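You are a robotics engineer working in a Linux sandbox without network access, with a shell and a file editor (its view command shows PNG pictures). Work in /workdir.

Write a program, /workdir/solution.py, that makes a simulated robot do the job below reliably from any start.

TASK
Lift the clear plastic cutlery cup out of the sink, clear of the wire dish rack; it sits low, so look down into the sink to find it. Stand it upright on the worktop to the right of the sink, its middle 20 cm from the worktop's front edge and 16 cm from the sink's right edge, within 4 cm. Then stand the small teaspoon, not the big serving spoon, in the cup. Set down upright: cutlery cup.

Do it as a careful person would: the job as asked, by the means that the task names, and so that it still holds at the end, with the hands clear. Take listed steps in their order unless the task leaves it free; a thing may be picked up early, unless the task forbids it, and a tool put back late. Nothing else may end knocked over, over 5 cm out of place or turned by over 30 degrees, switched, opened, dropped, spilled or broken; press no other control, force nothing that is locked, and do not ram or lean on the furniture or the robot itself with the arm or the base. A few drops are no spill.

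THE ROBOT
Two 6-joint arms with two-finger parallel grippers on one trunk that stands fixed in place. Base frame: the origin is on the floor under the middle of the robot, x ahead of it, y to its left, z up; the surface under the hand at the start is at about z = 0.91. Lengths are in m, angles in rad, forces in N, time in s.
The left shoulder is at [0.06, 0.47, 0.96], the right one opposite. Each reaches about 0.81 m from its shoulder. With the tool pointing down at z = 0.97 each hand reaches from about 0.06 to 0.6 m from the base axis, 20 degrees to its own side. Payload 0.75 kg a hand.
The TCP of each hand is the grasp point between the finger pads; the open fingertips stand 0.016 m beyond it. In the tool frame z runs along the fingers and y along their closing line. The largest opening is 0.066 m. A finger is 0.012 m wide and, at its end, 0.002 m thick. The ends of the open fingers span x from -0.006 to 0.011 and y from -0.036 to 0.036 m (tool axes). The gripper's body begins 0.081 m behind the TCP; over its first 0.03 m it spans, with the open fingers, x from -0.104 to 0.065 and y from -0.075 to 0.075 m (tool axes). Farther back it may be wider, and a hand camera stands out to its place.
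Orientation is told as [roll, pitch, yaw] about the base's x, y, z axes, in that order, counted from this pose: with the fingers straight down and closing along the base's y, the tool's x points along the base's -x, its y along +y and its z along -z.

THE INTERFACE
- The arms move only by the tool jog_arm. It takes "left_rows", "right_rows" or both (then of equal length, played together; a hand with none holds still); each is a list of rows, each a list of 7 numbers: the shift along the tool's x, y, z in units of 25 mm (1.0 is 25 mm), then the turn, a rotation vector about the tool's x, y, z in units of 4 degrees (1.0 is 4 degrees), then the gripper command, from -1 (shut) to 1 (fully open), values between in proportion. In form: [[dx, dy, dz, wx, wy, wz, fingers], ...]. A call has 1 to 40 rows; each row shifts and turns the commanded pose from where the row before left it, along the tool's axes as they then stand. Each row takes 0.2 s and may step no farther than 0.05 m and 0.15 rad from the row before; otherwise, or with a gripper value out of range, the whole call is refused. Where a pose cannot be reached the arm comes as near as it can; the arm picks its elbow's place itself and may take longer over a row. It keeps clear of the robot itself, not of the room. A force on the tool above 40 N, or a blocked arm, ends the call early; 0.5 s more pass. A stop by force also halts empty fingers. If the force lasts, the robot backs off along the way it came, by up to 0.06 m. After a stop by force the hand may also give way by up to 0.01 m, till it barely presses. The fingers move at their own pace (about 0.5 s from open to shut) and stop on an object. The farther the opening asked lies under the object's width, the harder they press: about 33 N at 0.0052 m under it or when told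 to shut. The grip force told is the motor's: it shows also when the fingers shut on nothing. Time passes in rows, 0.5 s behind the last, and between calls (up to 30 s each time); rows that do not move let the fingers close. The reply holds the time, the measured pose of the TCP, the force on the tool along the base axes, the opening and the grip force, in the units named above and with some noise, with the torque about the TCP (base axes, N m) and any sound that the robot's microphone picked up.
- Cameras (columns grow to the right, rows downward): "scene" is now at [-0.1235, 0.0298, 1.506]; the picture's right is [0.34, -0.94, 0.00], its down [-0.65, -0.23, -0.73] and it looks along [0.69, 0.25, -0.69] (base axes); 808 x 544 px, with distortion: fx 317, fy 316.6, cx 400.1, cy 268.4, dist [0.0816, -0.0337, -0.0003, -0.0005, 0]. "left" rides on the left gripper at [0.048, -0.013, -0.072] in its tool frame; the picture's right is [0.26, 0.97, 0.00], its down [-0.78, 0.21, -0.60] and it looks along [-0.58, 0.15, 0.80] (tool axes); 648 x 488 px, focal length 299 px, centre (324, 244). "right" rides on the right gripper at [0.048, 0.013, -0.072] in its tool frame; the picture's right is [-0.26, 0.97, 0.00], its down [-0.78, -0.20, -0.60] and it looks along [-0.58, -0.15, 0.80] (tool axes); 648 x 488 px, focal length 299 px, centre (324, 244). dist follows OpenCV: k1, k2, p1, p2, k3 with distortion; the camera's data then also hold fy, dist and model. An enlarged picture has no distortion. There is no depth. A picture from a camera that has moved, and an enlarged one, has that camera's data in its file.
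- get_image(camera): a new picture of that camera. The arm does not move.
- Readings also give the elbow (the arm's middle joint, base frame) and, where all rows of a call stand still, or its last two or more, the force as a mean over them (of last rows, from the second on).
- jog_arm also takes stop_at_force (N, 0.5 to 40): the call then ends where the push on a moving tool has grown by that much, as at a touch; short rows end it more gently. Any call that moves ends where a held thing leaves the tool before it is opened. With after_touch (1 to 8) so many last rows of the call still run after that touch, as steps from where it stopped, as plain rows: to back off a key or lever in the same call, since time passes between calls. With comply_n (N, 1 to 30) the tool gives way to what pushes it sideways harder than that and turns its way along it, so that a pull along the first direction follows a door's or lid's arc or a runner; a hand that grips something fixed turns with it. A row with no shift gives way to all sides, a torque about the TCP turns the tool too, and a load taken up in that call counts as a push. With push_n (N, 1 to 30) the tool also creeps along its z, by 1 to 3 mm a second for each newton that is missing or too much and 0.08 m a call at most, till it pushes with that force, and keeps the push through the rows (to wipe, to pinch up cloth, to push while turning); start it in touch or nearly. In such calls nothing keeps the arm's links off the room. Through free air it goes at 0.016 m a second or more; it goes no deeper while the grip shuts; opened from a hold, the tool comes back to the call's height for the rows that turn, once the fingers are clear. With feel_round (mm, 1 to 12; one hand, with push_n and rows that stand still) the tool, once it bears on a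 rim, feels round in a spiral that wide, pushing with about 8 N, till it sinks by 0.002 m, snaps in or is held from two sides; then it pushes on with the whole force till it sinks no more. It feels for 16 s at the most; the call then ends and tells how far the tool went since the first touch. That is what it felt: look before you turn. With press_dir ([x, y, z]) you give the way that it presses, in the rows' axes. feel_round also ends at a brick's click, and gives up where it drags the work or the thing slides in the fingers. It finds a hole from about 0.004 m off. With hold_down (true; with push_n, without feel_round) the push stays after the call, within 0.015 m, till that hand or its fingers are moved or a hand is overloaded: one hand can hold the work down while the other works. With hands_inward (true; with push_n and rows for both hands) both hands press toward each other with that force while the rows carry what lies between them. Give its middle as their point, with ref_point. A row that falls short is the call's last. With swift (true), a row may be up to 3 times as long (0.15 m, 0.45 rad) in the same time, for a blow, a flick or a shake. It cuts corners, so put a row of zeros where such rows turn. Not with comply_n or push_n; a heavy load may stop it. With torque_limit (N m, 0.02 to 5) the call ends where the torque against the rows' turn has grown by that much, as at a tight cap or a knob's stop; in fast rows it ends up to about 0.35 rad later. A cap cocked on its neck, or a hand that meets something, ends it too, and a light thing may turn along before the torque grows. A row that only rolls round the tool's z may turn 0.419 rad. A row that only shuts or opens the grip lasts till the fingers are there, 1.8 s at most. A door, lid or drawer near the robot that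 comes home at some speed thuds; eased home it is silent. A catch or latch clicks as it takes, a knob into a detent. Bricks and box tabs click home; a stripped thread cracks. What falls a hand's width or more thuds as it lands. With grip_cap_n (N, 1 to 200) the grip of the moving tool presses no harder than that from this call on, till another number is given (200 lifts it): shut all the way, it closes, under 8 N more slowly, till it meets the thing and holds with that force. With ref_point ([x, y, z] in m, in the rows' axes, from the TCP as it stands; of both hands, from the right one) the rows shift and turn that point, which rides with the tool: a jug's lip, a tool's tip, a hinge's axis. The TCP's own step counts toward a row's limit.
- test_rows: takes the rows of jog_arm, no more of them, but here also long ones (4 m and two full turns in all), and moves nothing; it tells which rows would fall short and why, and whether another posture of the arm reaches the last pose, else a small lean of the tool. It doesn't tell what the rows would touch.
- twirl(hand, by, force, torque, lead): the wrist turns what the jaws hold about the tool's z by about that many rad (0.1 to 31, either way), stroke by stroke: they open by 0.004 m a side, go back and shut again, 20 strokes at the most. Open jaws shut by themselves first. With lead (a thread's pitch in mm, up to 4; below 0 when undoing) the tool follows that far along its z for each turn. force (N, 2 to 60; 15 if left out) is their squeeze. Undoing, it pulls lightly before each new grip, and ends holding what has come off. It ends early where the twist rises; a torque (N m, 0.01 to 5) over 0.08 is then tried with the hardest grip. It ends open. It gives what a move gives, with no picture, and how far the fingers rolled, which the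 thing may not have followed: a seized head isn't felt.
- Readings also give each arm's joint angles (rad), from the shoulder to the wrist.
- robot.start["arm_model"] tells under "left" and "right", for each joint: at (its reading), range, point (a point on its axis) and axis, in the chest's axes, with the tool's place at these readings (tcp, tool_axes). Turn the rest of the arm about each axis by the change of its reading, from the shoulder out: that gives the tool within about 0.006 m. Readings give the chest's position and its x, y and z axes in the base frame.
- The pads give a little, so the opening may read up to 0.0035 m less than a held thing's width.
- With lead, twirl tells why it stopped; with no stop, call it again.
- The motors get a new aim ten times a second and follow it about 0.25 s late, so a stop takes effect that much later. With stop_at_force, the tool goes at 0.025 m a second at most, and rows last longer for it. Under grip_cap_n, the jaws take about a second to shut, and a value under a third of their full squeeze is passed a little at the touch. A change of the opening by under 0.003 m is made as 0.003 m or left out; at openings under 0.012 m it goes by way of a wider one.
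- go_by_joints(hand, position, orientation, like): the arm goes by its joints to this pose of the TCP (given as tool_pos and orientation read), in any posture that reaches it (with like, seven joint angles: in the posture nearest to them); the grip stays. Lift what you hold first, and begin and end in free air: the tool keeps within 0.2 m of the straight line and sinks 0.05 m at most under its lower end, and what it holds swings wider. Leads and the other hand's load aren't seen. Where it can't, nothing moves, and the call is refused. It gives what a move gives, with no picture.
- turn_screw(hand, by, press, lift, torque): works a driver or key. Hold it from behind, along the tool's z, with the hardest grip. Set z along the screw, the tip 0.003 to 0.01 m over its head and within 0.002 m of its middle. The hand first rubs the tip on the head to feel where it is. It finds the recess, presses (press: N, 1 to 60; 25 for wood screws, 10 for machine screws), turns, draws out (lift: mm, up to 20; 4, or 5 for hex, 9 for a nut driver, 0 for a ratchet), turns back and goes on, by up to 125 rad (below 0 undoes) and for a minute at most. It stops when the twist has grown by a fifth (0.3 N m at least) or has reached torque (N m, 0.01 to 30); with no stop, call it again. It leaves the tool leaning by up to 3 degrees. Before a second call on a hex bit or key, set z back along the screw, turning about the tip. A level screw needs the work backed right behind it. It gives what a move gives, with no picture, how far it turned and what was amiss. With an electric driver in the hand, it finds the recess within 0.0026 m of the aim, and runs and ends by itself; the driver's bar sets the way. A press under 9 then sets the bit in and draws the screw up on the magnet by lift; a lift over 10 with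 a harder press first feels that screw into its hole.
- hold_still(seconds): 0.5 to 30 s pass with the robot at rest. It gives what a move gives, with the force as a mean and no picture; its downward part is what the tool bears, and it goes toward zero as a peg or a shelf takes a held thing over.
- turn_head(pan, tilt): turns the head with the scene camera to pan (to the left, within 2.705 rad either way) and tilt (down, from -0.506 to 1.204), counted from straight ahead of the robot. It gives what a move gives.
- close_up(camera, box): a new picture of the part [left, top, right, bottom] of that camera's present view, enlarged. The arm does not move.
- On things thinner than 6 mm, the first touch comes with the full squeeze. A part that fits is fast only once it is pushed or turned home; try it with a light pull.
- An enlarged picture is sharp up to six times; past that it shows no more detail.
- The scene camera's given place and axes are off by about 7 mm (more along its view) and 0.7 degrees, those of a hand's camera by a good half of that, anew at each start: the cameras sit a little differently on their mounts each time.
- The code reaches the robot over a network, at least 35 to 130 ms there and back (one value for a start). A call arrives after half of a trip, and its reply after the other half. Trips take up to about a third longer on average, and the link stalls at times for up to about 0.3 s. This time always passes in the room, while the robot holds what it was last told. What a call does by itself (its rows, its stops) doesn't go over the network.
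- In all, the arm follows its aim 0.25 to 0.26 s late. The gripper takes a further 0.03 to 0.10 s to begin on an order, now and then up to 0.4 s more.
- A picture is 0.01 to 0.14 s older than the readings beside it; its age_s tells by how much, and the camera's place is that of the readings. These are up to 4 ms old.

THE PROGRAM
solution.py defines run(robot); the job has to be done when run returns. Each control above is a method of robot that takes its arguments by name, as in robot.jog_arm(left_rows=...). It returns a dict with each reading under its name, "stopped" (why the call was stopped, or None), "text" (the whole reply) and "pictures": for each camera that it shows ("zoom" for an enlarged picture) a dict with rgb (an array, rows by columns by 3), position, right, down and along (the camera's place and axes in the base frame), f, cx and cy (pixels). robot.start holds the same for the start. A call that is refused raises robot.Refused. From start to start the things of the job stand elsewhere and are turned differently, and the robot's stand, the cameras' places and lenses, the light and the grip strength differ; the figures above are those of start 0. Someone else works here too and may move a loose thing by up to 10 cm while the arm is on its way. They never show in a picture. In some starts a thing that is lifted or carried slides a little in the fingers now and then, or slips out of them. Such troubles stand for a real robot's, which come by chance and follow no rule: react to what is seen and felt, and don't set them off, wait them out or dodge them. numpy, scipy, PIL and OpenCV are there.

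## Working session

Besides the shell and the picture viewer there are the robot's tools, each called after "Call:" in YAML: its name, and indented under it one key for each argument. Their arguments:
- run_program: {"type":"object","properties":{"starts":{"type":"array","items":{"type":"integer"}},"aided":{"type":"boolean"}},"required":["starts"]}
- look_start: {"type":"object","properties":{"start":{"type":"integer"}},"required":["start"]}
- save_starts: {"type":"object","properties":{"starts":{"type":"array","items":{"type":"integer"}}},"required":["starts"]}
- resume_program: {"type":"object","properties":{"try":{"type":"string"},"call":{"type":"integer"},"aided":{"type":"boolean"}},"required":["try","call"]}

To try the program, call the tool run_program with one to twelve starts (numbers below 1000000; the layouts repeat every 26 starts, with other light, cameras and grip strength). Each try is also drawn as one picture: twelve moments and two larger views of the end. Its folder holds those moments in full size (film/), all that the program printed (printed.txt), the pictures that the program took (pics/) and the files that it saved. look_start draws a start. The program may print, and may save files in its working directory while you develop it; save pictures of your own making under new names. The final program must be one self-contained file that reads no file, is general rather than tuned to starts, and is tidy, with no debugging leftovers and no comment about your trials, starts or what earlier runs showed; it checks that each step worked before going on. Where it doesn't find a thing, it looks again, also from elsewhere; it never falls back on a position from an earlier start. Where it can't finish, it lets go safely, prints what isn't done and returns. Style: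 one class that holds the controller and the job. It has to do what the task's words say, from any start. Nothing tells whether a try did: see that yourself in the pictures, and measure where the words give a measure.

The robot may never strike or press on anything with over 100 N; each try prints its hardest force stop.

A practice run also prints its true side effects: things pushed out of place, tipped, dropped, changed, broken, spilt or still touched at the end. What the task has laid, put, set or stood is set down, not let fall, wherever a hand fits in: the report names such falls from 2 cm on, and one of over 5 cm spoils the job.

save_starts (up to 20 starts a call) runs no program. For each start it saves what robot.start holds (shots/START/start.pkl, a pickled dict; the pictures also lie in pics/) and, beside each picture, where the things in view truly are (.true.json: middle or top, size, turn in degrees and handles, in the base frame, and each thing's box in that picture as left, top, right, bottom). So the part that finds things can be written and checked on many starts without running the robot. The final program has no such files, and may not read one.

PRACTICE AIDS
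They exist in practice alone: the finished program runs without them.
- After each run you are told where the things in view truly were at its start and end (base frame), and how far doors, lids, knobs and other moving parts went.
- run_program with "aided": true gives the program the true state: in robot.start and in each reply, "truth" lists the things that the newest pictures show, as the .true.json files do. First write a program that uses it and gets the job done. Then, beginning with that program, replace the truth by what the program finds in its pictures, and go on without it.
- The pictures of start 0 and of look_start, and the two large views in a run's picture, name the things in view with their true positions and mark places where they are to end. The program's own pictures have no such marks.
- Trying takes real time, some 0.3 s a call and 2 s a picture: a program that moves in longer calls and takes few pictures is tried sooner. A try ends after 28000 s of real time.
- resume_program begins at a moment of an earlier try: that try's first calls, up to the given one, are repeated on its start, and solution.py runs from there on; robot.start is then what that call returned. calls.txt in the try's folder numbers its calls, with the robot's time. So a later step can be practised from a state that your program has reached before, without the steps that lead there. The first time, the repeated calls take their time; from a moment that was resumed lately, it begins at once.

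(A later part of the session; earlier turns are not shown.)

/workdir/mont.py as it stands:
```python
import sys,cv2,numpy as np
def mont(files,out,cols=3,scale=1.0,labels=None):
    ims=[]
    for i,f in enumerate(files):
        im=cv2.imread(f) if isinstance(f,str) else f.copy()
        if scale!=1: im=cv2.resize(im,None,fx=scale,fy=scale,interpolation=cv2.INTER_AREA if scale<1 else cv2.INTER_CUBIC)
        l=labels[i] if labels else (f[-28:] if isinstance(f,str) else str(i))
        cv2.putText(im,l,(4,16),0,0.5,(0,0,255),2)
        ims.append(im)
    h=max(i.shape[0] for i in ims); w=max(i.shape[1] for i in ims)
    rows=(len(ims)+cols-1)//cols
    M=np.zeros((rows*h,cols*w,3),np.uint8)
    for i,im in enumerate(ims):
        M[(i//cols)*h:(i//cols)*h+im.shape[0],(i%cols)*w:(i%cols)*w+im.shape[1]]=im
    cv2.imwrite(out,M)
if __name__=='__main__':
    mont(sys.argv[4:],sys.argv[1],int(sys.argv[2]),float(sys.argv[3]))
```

View /workdir/v/a.png

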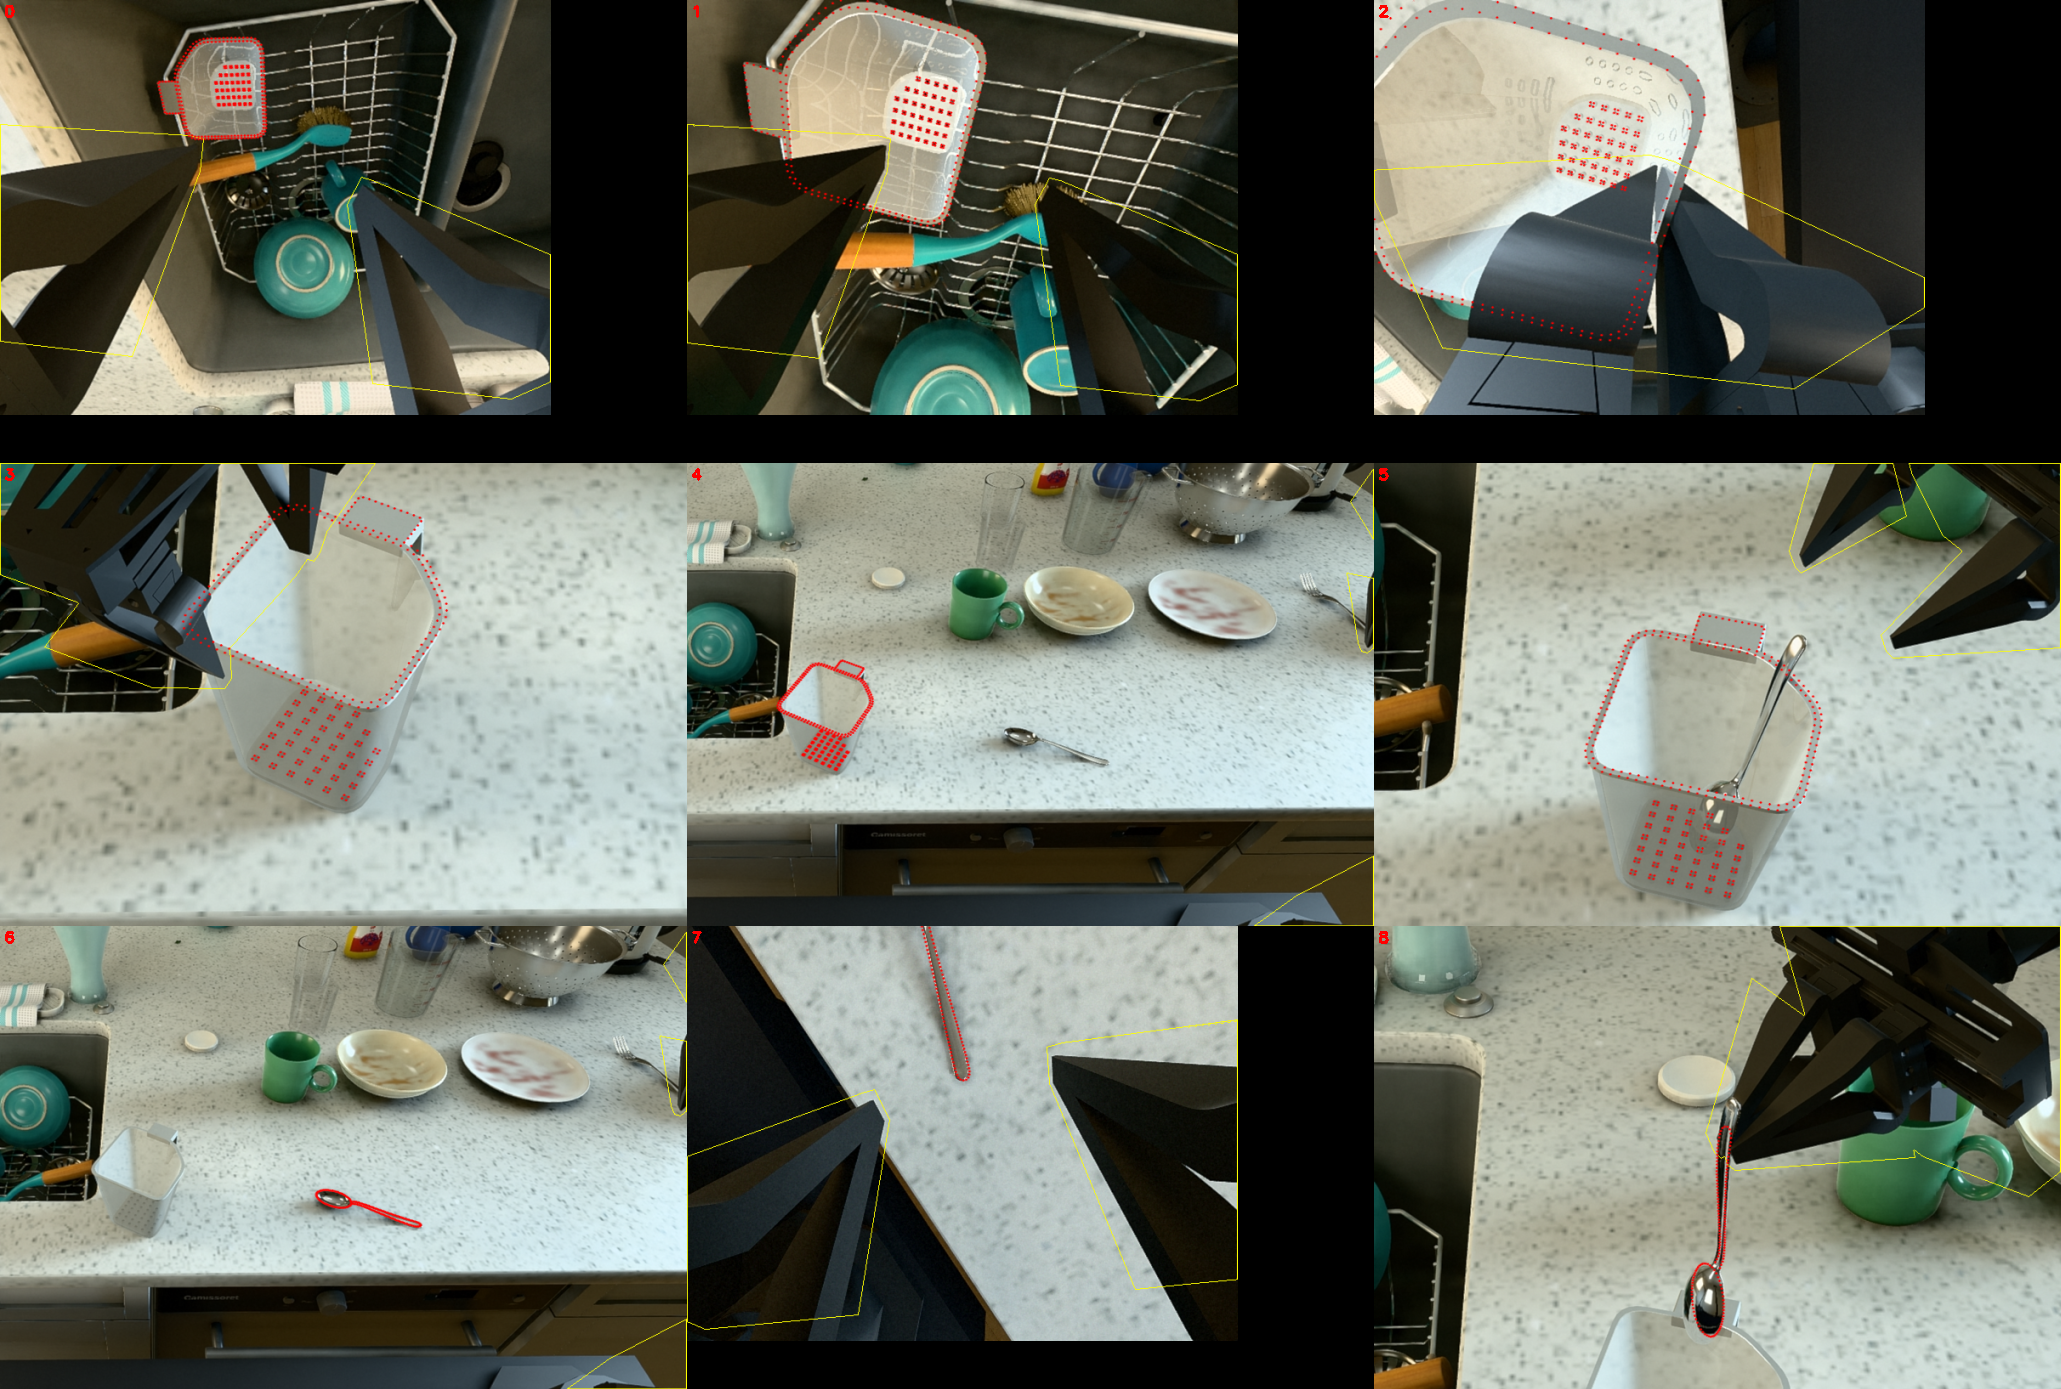

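```bash
cd /workdir && wc -l src/*.py e5.py lib.py && cat src/10_geometry.py
```

```text
  185 src/10_geometry.py
  225 src/20_camera.py
  174 src/30_shapes.py
   38 src/40_grasps.py
  348 src/50_control.py
  109 e5.py
   47 lib.py
 1126 total
"""Take the cutlery cup out of the sink, stand it on the worktop and stand the teaspoon in it.

Poses are 4 x 4 matrices in the base frame; most helpers also take whole arrays of them.
"""
import itertools
from types import SimpleNamespace as Record

import cv2
import numpy as np
from scipy import ndimage
from scipy.optimize import least_squares
from scipy.spatial.transform import Rotation

HANDS = ("left", "right")
X, Y, Z = np.eye(3)

# The job: worktop height, and the cup's place from the front edge and from the sink.
TOP = 0.91
FROM_EDGE, FROM_SINK = 0.20, 0.16
CLUTTER = 0.50  # tall and transparent things stand farther back than this from the edge

# The arms.
TOOL_DOWN = np.diag([-1.0, 1.0, -1.0])
JOINTS = [0, 1, 3, 4, 5, 6]
SAG = np.radians([0.0, 1.2, 0.35, 0.0, 0.0, 0.0])
FRICTION = np.radians([0.17, 0.95, 0.38, 0.15, 0.28, 0.18])
EASY_RANGE = np.array([[-2.0, 2.0], [-1.3, 1.2], [0.65, 2.7], [-2.6, 2.6], [0.2, 2.16], [-3.0, 3.0]])
OPEN, AJAR, SHUT = 0.066, 0.036, 0.0
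FINGERTIP = np.array([0.0037, 0.0, 0.016])
TIP_CORNERS = np.array([[x, y, 0.016] for y in (-0.033, 0.033) for x in (0.0085, -0.001)])
FINGERS = np.array([[0.003 + i * x, j * y, z] for x, y, z in ((0.005, 0.021, 0.016), (0.011, 0.034, -0.02),
                    (0.017, 0.048, -0.05)) for i in (-1, 1) for j in (-1, 0, 1)])
BODY = np.array([[x, y, z] for x in (-0.106, -0.05, 0.01, 0.067) for y in (-0.077, -0.026, 0.026, 0.077)
                 for z in (-0.08, -0.125)] + [[0.06, y, -0.062] for y in (-0.03, 0.03)])

# The cup, from the middle of its foot: the hook is on its -y side.
CUP_HEIGHT, CUP_FLOOR, CUP_TAPER = 0.108, 0.006, np.radians(8)

# The teaspoon, from the worktop under its middle: the bowl is toward +x.
SPOON_HALF = 0.07


# ---------------------------------------------------------------- geometry

def norm(v):
    return np.linalg.norm(v, axis=-1)


def unit(v):
    return v / np.maximum(norm(v), 1e-12)[..., None]


def apply(R, v):
    return np.einsum("...ij,...j->...i", R, v)


def transposed(R):
    return np.swapaxes(R, -1, -2)


def turn(axis, angle):
    """Rotation matrices about a unit axis, for any array of angles."""
    K = np.cross(np.eye(3), axis)
    angle = np.asarray(angle, float)[..., None, None]
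    return np.eye(3) + np.sin(angle) * K + (1 - np.cos(angle)) * (K @ K)


def from_rotvec(v):
    return Rotation.from_rotvec(v).as_matrix()


def to_rotvec(R):
    return Rotation.from_matrix(R).as_rotvec()


def heading(v):
    return np.arctan2(v[..., 1], v[..., 0])


def frame(R, p):
    T = np.zeros(np.broadcast_shapes(np.shape(R)[:-2], np.shape(p)[:-1]) + (4, 4))
    T[..., :3, :3], T[..., :3, 3], T[..., 3, 3] = R, p, 1
    return T


def origin(T):
    return T[..., :3, 3]


def axes(T):
    return T[..., :3, :3]


def inverted(T):
    return frame(transposed(axes(T)), -apply(transposed(axes(T)), origin(T)))


def placed(T, points):
    """Points given in the frame T, as the base sees them."""
    return points @ transposed(axes(T)) + (origin(T)[..., None, :] if T.ndim > 2 else origin(T))


def shifted(T, shift):
    return frame(axes(T), origin(T) + shift)


def backed(T, distance):
    """A tool pose drawn back along its fingers."""
    return shifted(T, -distance * axes(T)[..., 2])


def nudged(T, change):
    """A pose shifted and turned a little in its own axes."""
    return T @ frame(from_rotvec(change[..., 3:]), change[..., :3])


def difference(start, end):
    """Shift and rotation vector from one pose to another, in the first one's axes."""
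    step = inverted(start) @ end
    return np.concatenate([origin(step), to_rotvec(axes(step))], -1)


def between(start, end, shares):
    """Poses at the given shares of the straight way from one pose to another."""
    return nudged(start, np.asarray(shares)[:, None] * difference(start, end))


def eased(count):
    """Shares of a way for rows that start and end gently."""
    speed = np.minimum(np.minimum(np.arange(count), np.arange(count)[::-1]) + 1, 3)
    return np.cumsum(speed) / speed.sum()


# -------------------------------------------------------------- kinematics

def read_arm(model, chest):
    """Shoulder, link lengths and joint senses of one arm."""
    points, at = np.array(model["point"]) + chest, model["at"]
    upper = points[3] - points[1]
    lean = np.arctan2(np.cross(Z, upper) @ model["axis"][1], upper[2])
    return Record(shoulder=points[1], sense=np.sign(model["axis"][0][2]), upper=norm(upper),
                  crank=lean - at[1], fore=norm(points[5] - points[3]),
                  hand=norm(np.array(model["tcp"]) + chest - points[5]))


def elbow_of(arm, q):
    return arm.shoulder + arm.upper * (turn(Z, arm.sense * q[..., 0]) @ turn(Y, q[..., 1] + arm.crank))[..., 2]


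def forward(arm, q):
    """Tool pose at the joint angles q."""
    fore = turn(Z, arm.sense * q[..., 0]) @ turn(Y, q[..., 1] + q[..., 2])
    R = fore @ turn(Z, arm.sense * q[..., 3]) @ turn(Y, q[..., 4]) @ turn(Z, arm.sense * q[..., 5])
    return frame(R, elbow_of(arm, q) + arm.fore * fore[..., 2] + arm.hand * R[..., 2])


def inverse(arm, T):
    """Joint angles for a tool pose, with the elbow up; NaN out of reach."""
    w = origin(backed(T, arm.hand)) - arm.shoulder
    d = norm(w)
    with np.errstate(invalid="ignore"):
        lift = np.arccos((arm.upper ** 2 + d ** 2 - arm.fore ** 2) / (2 * arm.upper * d))
        drop = np.arccos((arm.fore ** 2 + d ** 2 - arm.upper ** 2) / (2 * arm.fore * d))
    slope = np.arccos(w[..., 2] / d)
    shoulder = slope - lift - arm.crank
    W = transposed(turn(Z, heading(w)) @ turn(Y, slope + drop)) @ axes(T)
    roll = heading(W[..., 2])
    V = turn(Z, -roll) @ W
    return np.stack([arm.sense * heading(w), shoulder, slope + drop - shoulder, arm.sense * roll,
                     np.arctan2(V[..., 0, 2], V[..., 2, 2]),
                     arm.sense * np.arctan2(V[..., 1, 0], V[..., 1, 1])], -1)


def slack(q):
    """Least angle that the joints have left before a limit, full stretch or a straight wrist."""
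    return np.nan_to_num(np.minimum(q - EASY_RANGE[:, 0], EASY_RANGE[:, 1] - q).min(-1), nan=-1.0)


def gap(beside, above):
    """Signed distance to an upright prism, from the distances beside it and above it."""
    return np.where((beside > 0) & (above > 0), np.hypot(beside, above), np.maximum(beside, above))


def log(*words):
    print(*words, file=open("log.txt", "a"))
```

```bash
cd /workdir && cat src/20_camera.py
```

```text
# ----------------------------------------------------------------- cameras

def make_view(picture, camera, q):
    """A picture with its camera's pose as told; calibration corrects `pose` later."""
    R = from_rotvec(to_rotvec(np.array([picture["right"], picture["down"], picture["along"]]).T))
    told = frame(R, np.array(picture["position"], float))
    return Record(camera=camera, q=q, rgb=np.asarray(picture["rgb"]), dist=picture.get("dist"),
                  f=np.array([picture["f"], picture.get("fy") or picture["f"]]),
                  centre=np.array([picture["cx"], picture["cy"]]) - 0.5, told=told, pose=told)


def project(view, points):
    """Pixels of base-frame points."""
    local = (points - origin(view.pose)) @ axes(view.pose)
    n = local[..., :2] / np.maximum(local[..., 2:], 1e-4)
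    if view.dist is not None:
        r2 = np.minimum((n ** 2).sum(-1, keepdims=True), 2.6)
        n = n * (1 + r2 * (view.dist[0] + r2 * (view.dist[1] + r2 * view.dist[4])))
    return n * view.f + view.centre


def in_picture(view, pixels, border=1):
    return ((pixels >= border) & (pixels <= np.array(view.rgb.shape[1::-1]) - 1 - border)).all(-1)


def sample(image, pixels):
    """Bilinear image values at an array of pixels."""
    flat = np.clip(pixels, -1e4, 1e4).reshape(-1, 2).astype(np.float32)
    padded = np.pad(flat, ((0, -len(flat) % 1024), (0, 0))).reshape(-1, 1024, 2)
    values = cv2.remap(image, padded, None, cv2.INTER_LINEAR, borderMode=cv2.BORDER_REPLICATE)
    return values.reshape(-1, *image.shape[2:])[:len(flat)].reshape(pixels.shape[:-1] + image.shape[2:])


def plane_grid(T, low, high, step):
    """Points of a rectangle that spans low..high along the first two axes of the frame T."""
    a, b = np.meshgrid(np.arange(low[0], high[0], step), np.arange(low[1], high[1], step), indexing="ij")
    return placed(T, np.stack([a, b, 0 * a], -1))


def rectify(view, grid):
    """The picture as seen on a grid of points, and which of them it covers."""
    pixels = project(view, grid)
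    return sample(view.rgb, pixels).astype(np.float32), in_picture(view, pixels)


def on_plane(eye, rays, height):
    return eye + rays * ((height - eye[..., 2:]) / rays[..., 2:])


def blur(image, sigma):
    return cv2.GaussianBlur(image, (0, 0), sigma)


def masked_blur(image, mask, sigma):
    weight = mask.astype(np.float32).reshape(mask.shape + (1,) * (image.ndim - 2))
    return blur(image * weight, sigma) / (blur(weight, sigma).reshape(weight.shape) + 1e-6)


# ------------------------------------------------------------- the worktop

def find_sink_corner(view):
    """Frame at the sink's front right corner: bright worktop outside, dark basin inside."""
    step, length, band = 0.005, 56, 8
    kernel = np.zeros((length + band, length + band), np.float32)
    kernel[:band, band:] = kernel[band:, :band] = 1
    kernel[band:2 * band, band:] = kernel[band:, band:2 * band] = -1
    best, corner = 0.6, None
    for yaw in np.radians(np.arange(-15, 16, 2.5)):
        grid = plane_grid(frame(turn(Z, yaw), TOP * Z), (0.15, -0.6), (1.0, 1.0), step)
        colour, seen = rectify(view, grid)
        score = cv2.matchTemplate(colour.mean(-1), kernel, cv2.TM_CCOEFF_NORMED, mask=np.abs(kernel))
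        contrast = cv2.matchTemplate(colour.mean(-1), kernel, cv2.TM_CCORR) / (kernel > 0).sum()
        score = np.where((contrast > 25) & seen[band:1 - length, band:1 - length], np.nan_to_num(score), 0)
        i, j = np.unravel_index(score.argmax(), score.shape)
        if score[i, j] > best:
            best, corner = score[i, j], frame(turn(Z, yaw), grid[i + band, j + band])
    return corner


def find_border(view, start, along, bright, span, reach):
    """A point on a straight border whose bright side lies toward `bright`, and its direction."""
    plane = frame(np.array([along, bright, Z]).T, start)
    grid = plane_grid(plane, (span[0], reach[0]), (span[1], reach[1]), 0.001)
    colour, seen = rectify(view, grid)
    grey = cv2.GaussianBlur(colour.mean(-1), (0, 0), sigmaX=1.0, sigmaY=3.0)
    inside = ndimage.minimum_filter1d(grey, 24, axis=1)
    rise = np.zeros_like(grey)
    rise[:, 2:-15] = np.minimum(grey[:, 4:-13], inside[:, 17:]) - grey[:, :-17]
    rise *= ndimage.minimum_filter1d(seen, 30, axis=1)
    rows = np.arange(0, len(grid), 4)
    rows = rows[rise[rows].max(1) > 20]
    if len(rows) < 12:
        return None
    points = grid[rows, rise[rows].argmax(1)]
    pairs = np.random.default_rng(0).integers(len(points), size=(300, 2))
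    ways = unit(points[pairs[:, 0]] - points[pairs[:, 1]])
    close = norm(np.cross(points - points[pairs[:, :1]], ways[:, None])) < 0.002
    close &= (np.abs(ways @ along) > 0.997)[:, None]
    chosen = points[close[close.sum(1).argmax()]]
    if len(chosen) < 12:
        return None
    way = np.linalg.svd(chosen - chosen.mean(0))[2][0]
    return Record(point=chosen.mean(0), way=way * np.sign(way @ along), support=len(chosen))


def find_things(view, grid):
    """Cells of a 2 mm grid that differ from the worktop by more than its specks and shadows do."""
    colour, seen = rectify(view, grid)
    colour = cv2.medianBlur(colour.astype(np.uint8), 7).astype(np.float32) + 8
    plain = np.median(colour[seen], 0)
    shade = colour / plain
    tint = norm(shade / shade.mean(-1, keepdims=True) - 1)
    return ndimage.binary_opening(seen & ((tint > 0.17) | (shade.mean(-1) < 0.4)), np.ones((9, 9)))


# -------------------------------------------------------- self-calibration

def speckles(view, grid, allowed):
    """Features of the worktop's pattern: their camera rays and descriptors."""
    colour, seen = rectify(view, grid)
    grey, eye = colour.mean(-1), origin(view.pose)
    fineness = norm(grid - eye) ** 1.5 / np.sqrt(eye[2] - TOP) / view.f[0]
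    usable = seen & allowed & (fineness < 0.002)
    if usable.sum() < 3000:
        return None
    usable &= ndimage.minimum_filter(blur(grey, 2.0) > 0.55 * np.percentile(grey[usable], 80), 11)
    detail = masked_blur(grey, usable, 0.7) - masked_blur(grey, usable, 6.0)
    detail /= np.sqrt(masked_blur(detail ** 2, usable, 25.0)) + 0.7
    image = np.clip(128 + 32 * detail * usable, 0, 255).astype(np.uint8)
    sift = cv2.SIFT_create(2500)
    places = {(round(k.pt[0], 1), round(k.pt[1], 1)) for k in sift.detect(image, usable.astype(np.uint8))
              if k.size < 9}
    if len(places) < 20:
        return None
    keys, words = sift.compute(image, [cv2.KeyPoint(u, v, 5.0, 0) for u, v in sorted(places)])
    cells = np.array([k.pt for k in keys])
    points = grid[0, 0] + cells[:, 1:] * (grid[1, 0] - grid[0, 0]) + cells[:, :1] * (grid[0, 1] - grid[0, 0])
    return Record(places=points[:, :2].astype(np.float32), rays=unit((points - eye) @ axes(view.pose)),
                  words=unit(words - words.mean(0)))


def match_speckles(a, b):
    """Rays of two views that meet the same specks of the worktop."""
    if a is None or b is None:
        return None
    alike = a.words @ b.words.T
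    for axis in (0, 1):
        alike[np.abs(a.places[:, axis, None] - b.places[:, axis]) > 0.07] = -1
    j = alike.argmax(1)
    i = np.flatnonzero((alike.argmax(0)[j] == np.arange(len(j))) & (alike.max(1) > 0.62))
    if len(i) < 15:
        return None
    _, agree = cv2.findHomography(a.places[i], b.places[j[i]], cv2.RANSAC, 0.001, maxIters=4000)
    if agree is None or agree.sum() < 15:
        return None
    i = i[agree[:, 0] > 0]
    i = i[np.linspace(0, len(i) - 1, min(len(i), 30)).astype(int)]
    return a.rays[i], b.rays[j[i]]


def fingertip_corners(view):
    """Pixels of the four corners of the open fingertips, in the order of TIP_CORNERS."""
    grey = cv2.cvtColor(view.rgb, cv2.COLOR_RGB2GRAY)
    mirrored = view.camera == "left"
    grey = grey[:, ::-1] if mirrored else grey
    corners = []
    for (u0, u1, v0, v1), ways in (((150, 290, 160, 270), (-77, -10)), ((380, 520, 115, 225), (-132, 165))):
        patch = cv2.resize(grey[v0:v1, u0:u1], None, fx=3, fy=3, interpolation=cv2.INTER_CUBIC)
        dark = cv2.threshold(patch, 0, 1, cv2.THRESH_BINARY_INV | cv2.THRESH_OTSU)[1]
        labels, _ = ndimage.label(dark)
        v, u = np.nonzero(labels == np.bincount(labels[dark > 0], minlength=1).argmax())
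        for way in np.radians(ways):
            out = u * np.cos(way) + v * np.sin(way)
            tip = out > out.max() - 1
            corners.append([(u[tip].mean() - 1) / 3 + u0, (v[tip].mean() - 1) / 3 + v0])
    corners = np.array(corners)
    if mirrored:
        corners = corners[[2, 3, 0, 1]] * [-1, 1] + [grey.shape[1] - 1, 0]
    return corners


def mount_shift(view, tool):
    """How far a hand camera sits off its told place, from the open fingertips; None if unclear."""
    seen, tips = fingertip_corners(view), placed(tool, TIP_CORNERS)
    fit = least_squares(lambda shift: (project(view, tips - axes(view.pose) @ shift) - seen).ravel(), np.zeros(3))
    return fit.x if np.abs(fit.fun).max() < 2.0 and norm(fit.x) < 0.016 else None


def corrected(view, arms, errors):
    """A camera's true pose, given its arm's six joint offsets and its six mounting errors."""
    error, pose = errors[view.camera], view.told
    if view.camera in arms:
        arm = arms[view.camera]
        pose = forward(arm, view.q + error[:6]) @ inverted(forward(arm, view.q)) @ pose
    return nudged(pose, error[6:])


def solve_errors(views, matches, arms):
    """The errors of arms and cameras under which all views agree on the worktop's specks."""
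    cameras = (*HANDS, "scene")
    mean = np.zeros((3, 12))
    spread = np.array([[*np.radians([2, 0.6, 0.6, 4, 1, 4]), *[0.004] * 3, *np.radians([0.4] * 3)]] * 2
                      + [[*[0] * 6, 0.007, 0.007, 0.01, *np.radians([0.7] * 3)]])
    play = np.array([*[0.0007] * 3, *np.radians([0.1] * 3)])
    for k, hand in enumerate(HANDS):
        shifts = [mount_shift(v, forward(arms[hand], v.q)) for v in views if v.camera == hand]
        shifts = [shift for shift in shifts if shift is not None]
        if shifts:
            mean[k, 6:9], spread[k, 6:9] = np.median(shifts, 0), 0.0007
    which = np.concatenate([np.tile(pair, (len(rays[0]), 1)) for pair, rays in matches.items()])
    rays = np.concatenate([np.stack(rays, 1) for rays in matches.values()])

    def errors_of(x):
        return dict(zip(cameras, mean + spread * x[:36].reshape(3, 12)))

    def residuals(x):
        errors = errors_of(x)
        poses = nudged(np.array([corrected(v, arms, errors) for v in views]), play * x[36:].reshape(-1, 6))[which]
        spots = on_plane(origin(poses), apply(axes(poses), rays), TOP)
        apart = (spots[:, 0, :2] - spots[:, 1, :2]) / (0.002 * norm(norm(spots - origin(poses))))[:, None]
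        return np.r_[x, (apart / (1 + apart ** 2 / 4) ** 0.25).ravel()]

    return errors_of(least_squares(residuals, np.zeros(36 + 6 * len(views)), max_nfev=10).x)
```

```bash
cd /workdir && cat src/30_shapes.py src/40_grasps.py
```

```text
# ------------------------------------------------- finding things by edges

def rounded(corners, radii):
    """Outline of a counter-clockwise polygon with rounded corners."""
    corners, points = np.array(corners), []
    for before, corner, after, radius in zip(np.roll(corners, 1, 0), corners, np.roll(corners, -1, 0), radii):
        a, b = unit(corner - before), unit(after - corner)
        bend = np.arccos(a @ b)
        middle = corner + radius / np.cos(bend / 2) * unit(b - a)
        angles = heading(a) - np.pi / 2 + np.linspace(0, bend, 9)
        points += list(middle + radius * np.stack([np.cos(angles), np.sin(angles)], -1))
    return np.array(points + points[:1])


def outline(*lines):
    """Edge points, directions and weights from (polyline, height or heights, spacing, weight)."""
    points, ways, weights = [], [], []
    for line, height, spacing, weight in lines:
        line = np.column_stack([line, np.broadcast_to(height, len(line))])
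        length = np.r_[0, np.cumsum(norm(np.diff(line, axis=0)))]
        marks = np.linspace(0, length[-1], round(length[-1] / spacing) + 1)
        ends = np.stack([np.interp(marks, length, values) for values in line.T], -1)
        points += list((ends[1:] + ends[:-1]) / 2)
        ways += list(unit(np.diff(ends, axis=0)))
        weights += [weight] * (len(ends) - 1)
    return Record(points=np.array(points), ways=np.array(ways), weights=np.array(weights))


def oval(middle, radii):
    angles = np.linspace(0, 2 * np.pi, 41)
    return middle + np.stack([np.cos(angles), np.sin(angles)], -1) * radii


def cup_shape():
    """Both edges of the rim, the hook, and the holes in the floor."""
    lines = []
    for inset in (0.0, 0.0029):
        far, near, side, cut = 0.047 - inset, 0.0545 - inset, 0.0487 - inset, 0.0737 - 1.41 * inset
        rim = rounded([(far, -side), (far, side), (-near, side), (-near, near - cut), (side - cut, -side)],
                      np.array([0.013, 0.013, 0.013, 0.028, 0.028]) - inset)
        lines.append((rim, CUP_HEIGHT, 0.004, 1.0))
    hook = [(0.0165, -0.05), (0.0165, -0.067), (-0.0165, -0.067), (-0.0165, -0.05)]
    lines.append((hook, CUP_HEIGHT, 0.0033, 1.5))
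    for row, column in itertools.product(range(6), range(7)):
        if row + column > 1:
            lines.append((oval([0.0099 * (row - 2.5), 0.00795 * (column - 3)], 0.0022), CUP_FLOOR, 0.0035, 0.4))
    shape = outline(*lines)
    shape.level, shape.middle = CUP_HEIGHT, CUP_HEIGHT / 2 * Z
    return shape


def spoon_shape():
    """Handle and bowl; a handle that goes on past a teaspoon's length counts against a match."""
    x = np.array([-0.069, -0.0675, -0.064, -0.055, -0.04, -0.015, 0.005, 0.016, 0.022])
    y = np.array([0.0, 0.0029, 0.0042, 0.0043, 0.0038, 0.0028, 0.0021, 0.0019, 0.0022])
    z = np.array([0.004, 0.0035, 0.003, 0.003, 0.0045, 0.0085, 0.012, 0.013, 0.0115])
    lines = [(oval([0.046, 0], [0.0235, 0.0143]), 0.0095, 0.002, 1.0)]
    for side in (-1, 1):
        lines.append((np.stack([x, side * y], -1), z, 0.002, 1.0))
        lines.append(([(-0.1, side * 0.005), (-0.076, side * 0.005)], 0.004, 0.002, -0.5))
    shape = outline(*lines)
    shape.level, shape.middle = 0.008, 0.007 * Z
    return shape


def edge_field(colour):
    """Edge strength 0..1 as a vector at twice the angle of the edge's direction."""
    level = blur(np.log(colour.astype(np.float32) + 40), 0.9)
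    across, down = (cv2.Sobel(level, -1, *order, scale=1 / 8) for order in ((1, 0), (0, 1)))
    field = np.stack([(down ** 2 - across ** 2).mean(-1), -2 * (across * down).mean(-1)], -1)
    strength = np.sqrt(norm(field))[..., None]
    return field / (strength * (strength + 0.015) + 1e-9)


def doubled(ways):
    ways = unit(ways)
    return np.stack([ways[..., 0] ** 2 - ways[..., 1] ** 2, 2 * ways[..., 0] * ways[..., 1]], -1)


def unhidden(view, pixels):
    return in_picture(view, pixels) & (sample(view.hidden, pixels) == 0)


def search(view, shape, base, low, high, keep=3):
    """Likely upright poses of a shape with its foot on a rectangle of the frame `base`."""
    step, reach = 0.0015, 70
    plane = shifted(base, shape.level * Z)
    grid = plane_grid(plane, np.array(low) - reach * step, np.array(high) + reach * step, step / 2)
    pixels = project(view, grid)
    field = edge_field(sample(view.rgb, pixels)) * cv2.erode(unhidden(view, pixels).astype(np.uint8), None)[..., None]
    field = blur(field, 2.0)[::2, ::2].copy()
    near = np.abs(shape.points[:, 2] - shape.level) < 0.02
    middle = frame(axes(base), grid.mean((0, 1)) - shape.level * Z)
    eye, found = origin(view.pose), []
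    for R in turn(Z, np.radians(np.arange(0, 360, 4))):
        points = on_plane(eye, placed(middle, shape.points[near] @ R.T) - eye, plane[2, 3])
        cells = np.rint(placed(inverted(middle), points)[:, :2] / step).astype(int) + reach
        template = np.zeros((2 * reach + 1, 2 * reach + 1, 2), np.float32)
        values = doubled((shape.ways[near] @ R.T)[:, 1::-1]) * shape.weights[near, None]
        np.add.at(template, tuple(np.clip(cells, 0, 2 * reach).T), values)
        score = cv2.matchTemplate(field, template, cv2.TM_CCORR)
        i, j = np.unravel_index(score.argmax(), score.shape)
        found.append((score[i, j], base @ frame(R, [low[0] + i * step, low[1] + j * step, 0])))
    scores = np.array([score for score, _ in found])
    peaks = np.where(scores == ndimage.maximum_filter1d(scores, 5, mode="wrap"), scores, -np.inf)
    return [found[k][1] for k in np.argsort(-peaks)[:keep]]


def edge_maps(view, point):
    """A view's edge field at 0.5 mm a pixel around a point: sharp, soft and very soft."""
    scale = min(norm(point - origin(view.pose)) / view.f[0] / 0.0005, 1.5)
    image = cv2.resize(view.rgb, None, fx=scale, fy=scale,
                       interpolation=cv2.INTER_AREA if scale < 1 else cv2.INTER_CUBIC)
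    clear = cv2.erode(cv2.resize(1 - view.hidden, image.shape[1::-1]), None, borderValue=0)[..., None]
    field = np.concatenate([edge_field(image) * clear, clear], -1).astype(np.float32)
    return Record(view=view, scale=scale, levels=[field, blur(field, 2.0), blur(field, 5.0)])


def edge_support(maps, shape, poses, level):
    """For each pose, the weight of its edges that the views bear out, and of those they can see."""
    points, ahead = placed(poses, shape.points), placed(poses, shape.points + 0.001 * shape.ways)
    support = visible = 0
    for m in maps:
        pixels = project(m.view, points)
        values = sample(m.levels[level], (pixels + 0.5) * m.scale - 0.5)
        support = support + (values[..., :2] * doubled(project(m.view, ahead) - pixels)).sum(-1) @ shape.weights
        visible = visible + values[..., 2] @ np.maximum(shape.weights, 0)
    total = np.maximum(shape.weights, 0).sum()
    return support / total, visible / total


def fit(views, shape, guesses, spread, pivot=None):
    """The pose near one of the guesses whose edges the views bear out best.

    `spread` is how far it may be off along and about its own axes, taken about `pivot`.
    """
    maps = [edge_maps(view, placed(guesses[0], shape.level * Z)) for view in views]
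    hinge = frame(np.eye(3), shape.middle if pivot is None else pivot)
    random, results = np.random.default_rng(0), []
    for guess in guesses:
        mean, scatter = np.zeros(6), np.eye(6)
        for level in (2, 2, 2, 1, 1, 1, 1, 0, 0, 0, 0):
            tries = random.multivariate_normal(mean, scatter, 300)
            support, visible = edge_support(maps, shape, nudged(guess @ hinge, tries * spread) @ inverted(hinge), level)
            merit = support - 0.1 * visible - 0.003 * (tries ** 2).sum(1)
            best = tries[np.argsort(-merit)[:24]]
            scatter = 0.3 * scatter + 0.7 * (best - mean).T @ (best - mean) / len(best)
            mean = best.mean(0)
        pose = nudged(guess @ hinge, mean * spread) @ inverted(hinge)
        support, visible = (value[0] for value in edge_support(maps, shape, pose[None], 0))
        results.append(Record(pose=pose, support=support, visible=visible, quality=support / (visible + 0.03)))
    return max(results, key=lambda result: result.support - 0.1 * result.visible)


def arm_outlines(arm, q, opening):
    """Groups of points whose hulls cover the two fingers, the gripper's body and the links."""
    tool = forward(arm, q)
    finger = np.array([[0.0037 + i * x, opening / 2 + y, z] for x, out, z in (
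        (0.007, 0.004, 0.018), (0.014, 0.024, -0.025), (0.024, 0.046, -0.045)) for i in (-1, 1) for y in (-0.001, out)])
    cube = np.array(list(itertools.product((-0.04, 0.04), repeat=3)))
    joints = [origin(backed(tool, 0.12)), origin(backed(tool, arm.hand)), elbow_of(arm, q), arm.shoulder]
    links = [np.concatenate([a + cube, b + cube]) for a, b in zip(joints, joints[1:])]
    return [placed(tool, finger), placed(tool, finger * [1, -1, 1]), placed(tool, BODY), *links]


def covered(view, groups):
    """Mask of the pixels that the hulls of the groups of points cover."""
    mask = np.zeros(view.rgb.shape[:2], np.uint8)
    for points in groups:
        pixels = np.clip(project(view, points), -3e4, 3e4).astype(np.int32)
        cv2.fillConvexPoly(mask, cv2.convexHull(pixels), 1)
    return mask


# ------------------------------------------------------- grasps and places

def cup_grasps():
    """Pinches of the three walls without the hook, leaning within the wall's plane."""
    grasps, costs, walls = [], [], []
    for (wall, middle, out), lean, flip in itertools.product(((0, -0.003, 0.0465), (-90, 0.0, 0.045), (90, 0.014, 0.0525)),
                                                        np.radians(np.arange(-48, 49, 8)), (0, np.pi)):
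        face = frame(turn(Z, np.radians(wall)), 0) @ frame(turn(X, -CUP_TAPER), [middle, out, CUP_HEIGHT])
        grasps.append(face @ frame(turn(Y, -lean) @ turn(Z, flip) @ TOOL_DOWN, [0.012 * np.sin(lean), 0, -0.02 * np.cos(lean)]))
        costs.append(0.3 * lean ** 2 + 8 * abs(middle))
        walls.append(wall)
    return Record(poses=np.array(grasps), costs=np.array(costs), walls=np.array(walls))


def spoon_grasps():
    """Pinches across the handle with the fingertips on the worktop, leaning along and across it."""
    grasps, costs = [], []
    for along, lean, cant, flip in itertools.product((-0.04, -0.015), np.radians(np.arange(-45, 46, 15)),
                                                     np.radians([0, -14, 14, -28, 28]), (0, np.pi)):
        R = turn(X, cant) @ turn(Y, -lean) @ turn(Z, flip) @ TOOL_DOWN
        grasps.append(frame(R, [along, 0, 0.005 * abs(np.sin(lean))] - R @ FINGERTIP))
        costs.append(0.4 * lean ** 2 + 2.5 * abs(cant) + 6 * (along + 0.04))
    return Record(poses=np.array(grasps), costs=np.array(costs))


def upright(points, count):
    """Every one of the points with every one of so many headings."""
    headings = turn(Z, np.arange(count) * 2 * np.pi / count)
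    return frame(headings, np.reshape(points, (-1, 1, 3))).reshape(-1, 4, 4)


def standing_in(cup):
    """Poses of the spoon with the tip of its bowl on the middle of the cup's floor."""
    tip = upright(origin(cup) + CUP_FLOOR * Z, 24)
    return np.concatenate([tip @ frame(turn(Y, np.pi / 2 + lean), 0) @ frame(np.eye(3), [-SPOON_HALF, 0, -0.008])
                           for lean in np.radians([8, 17])])
```

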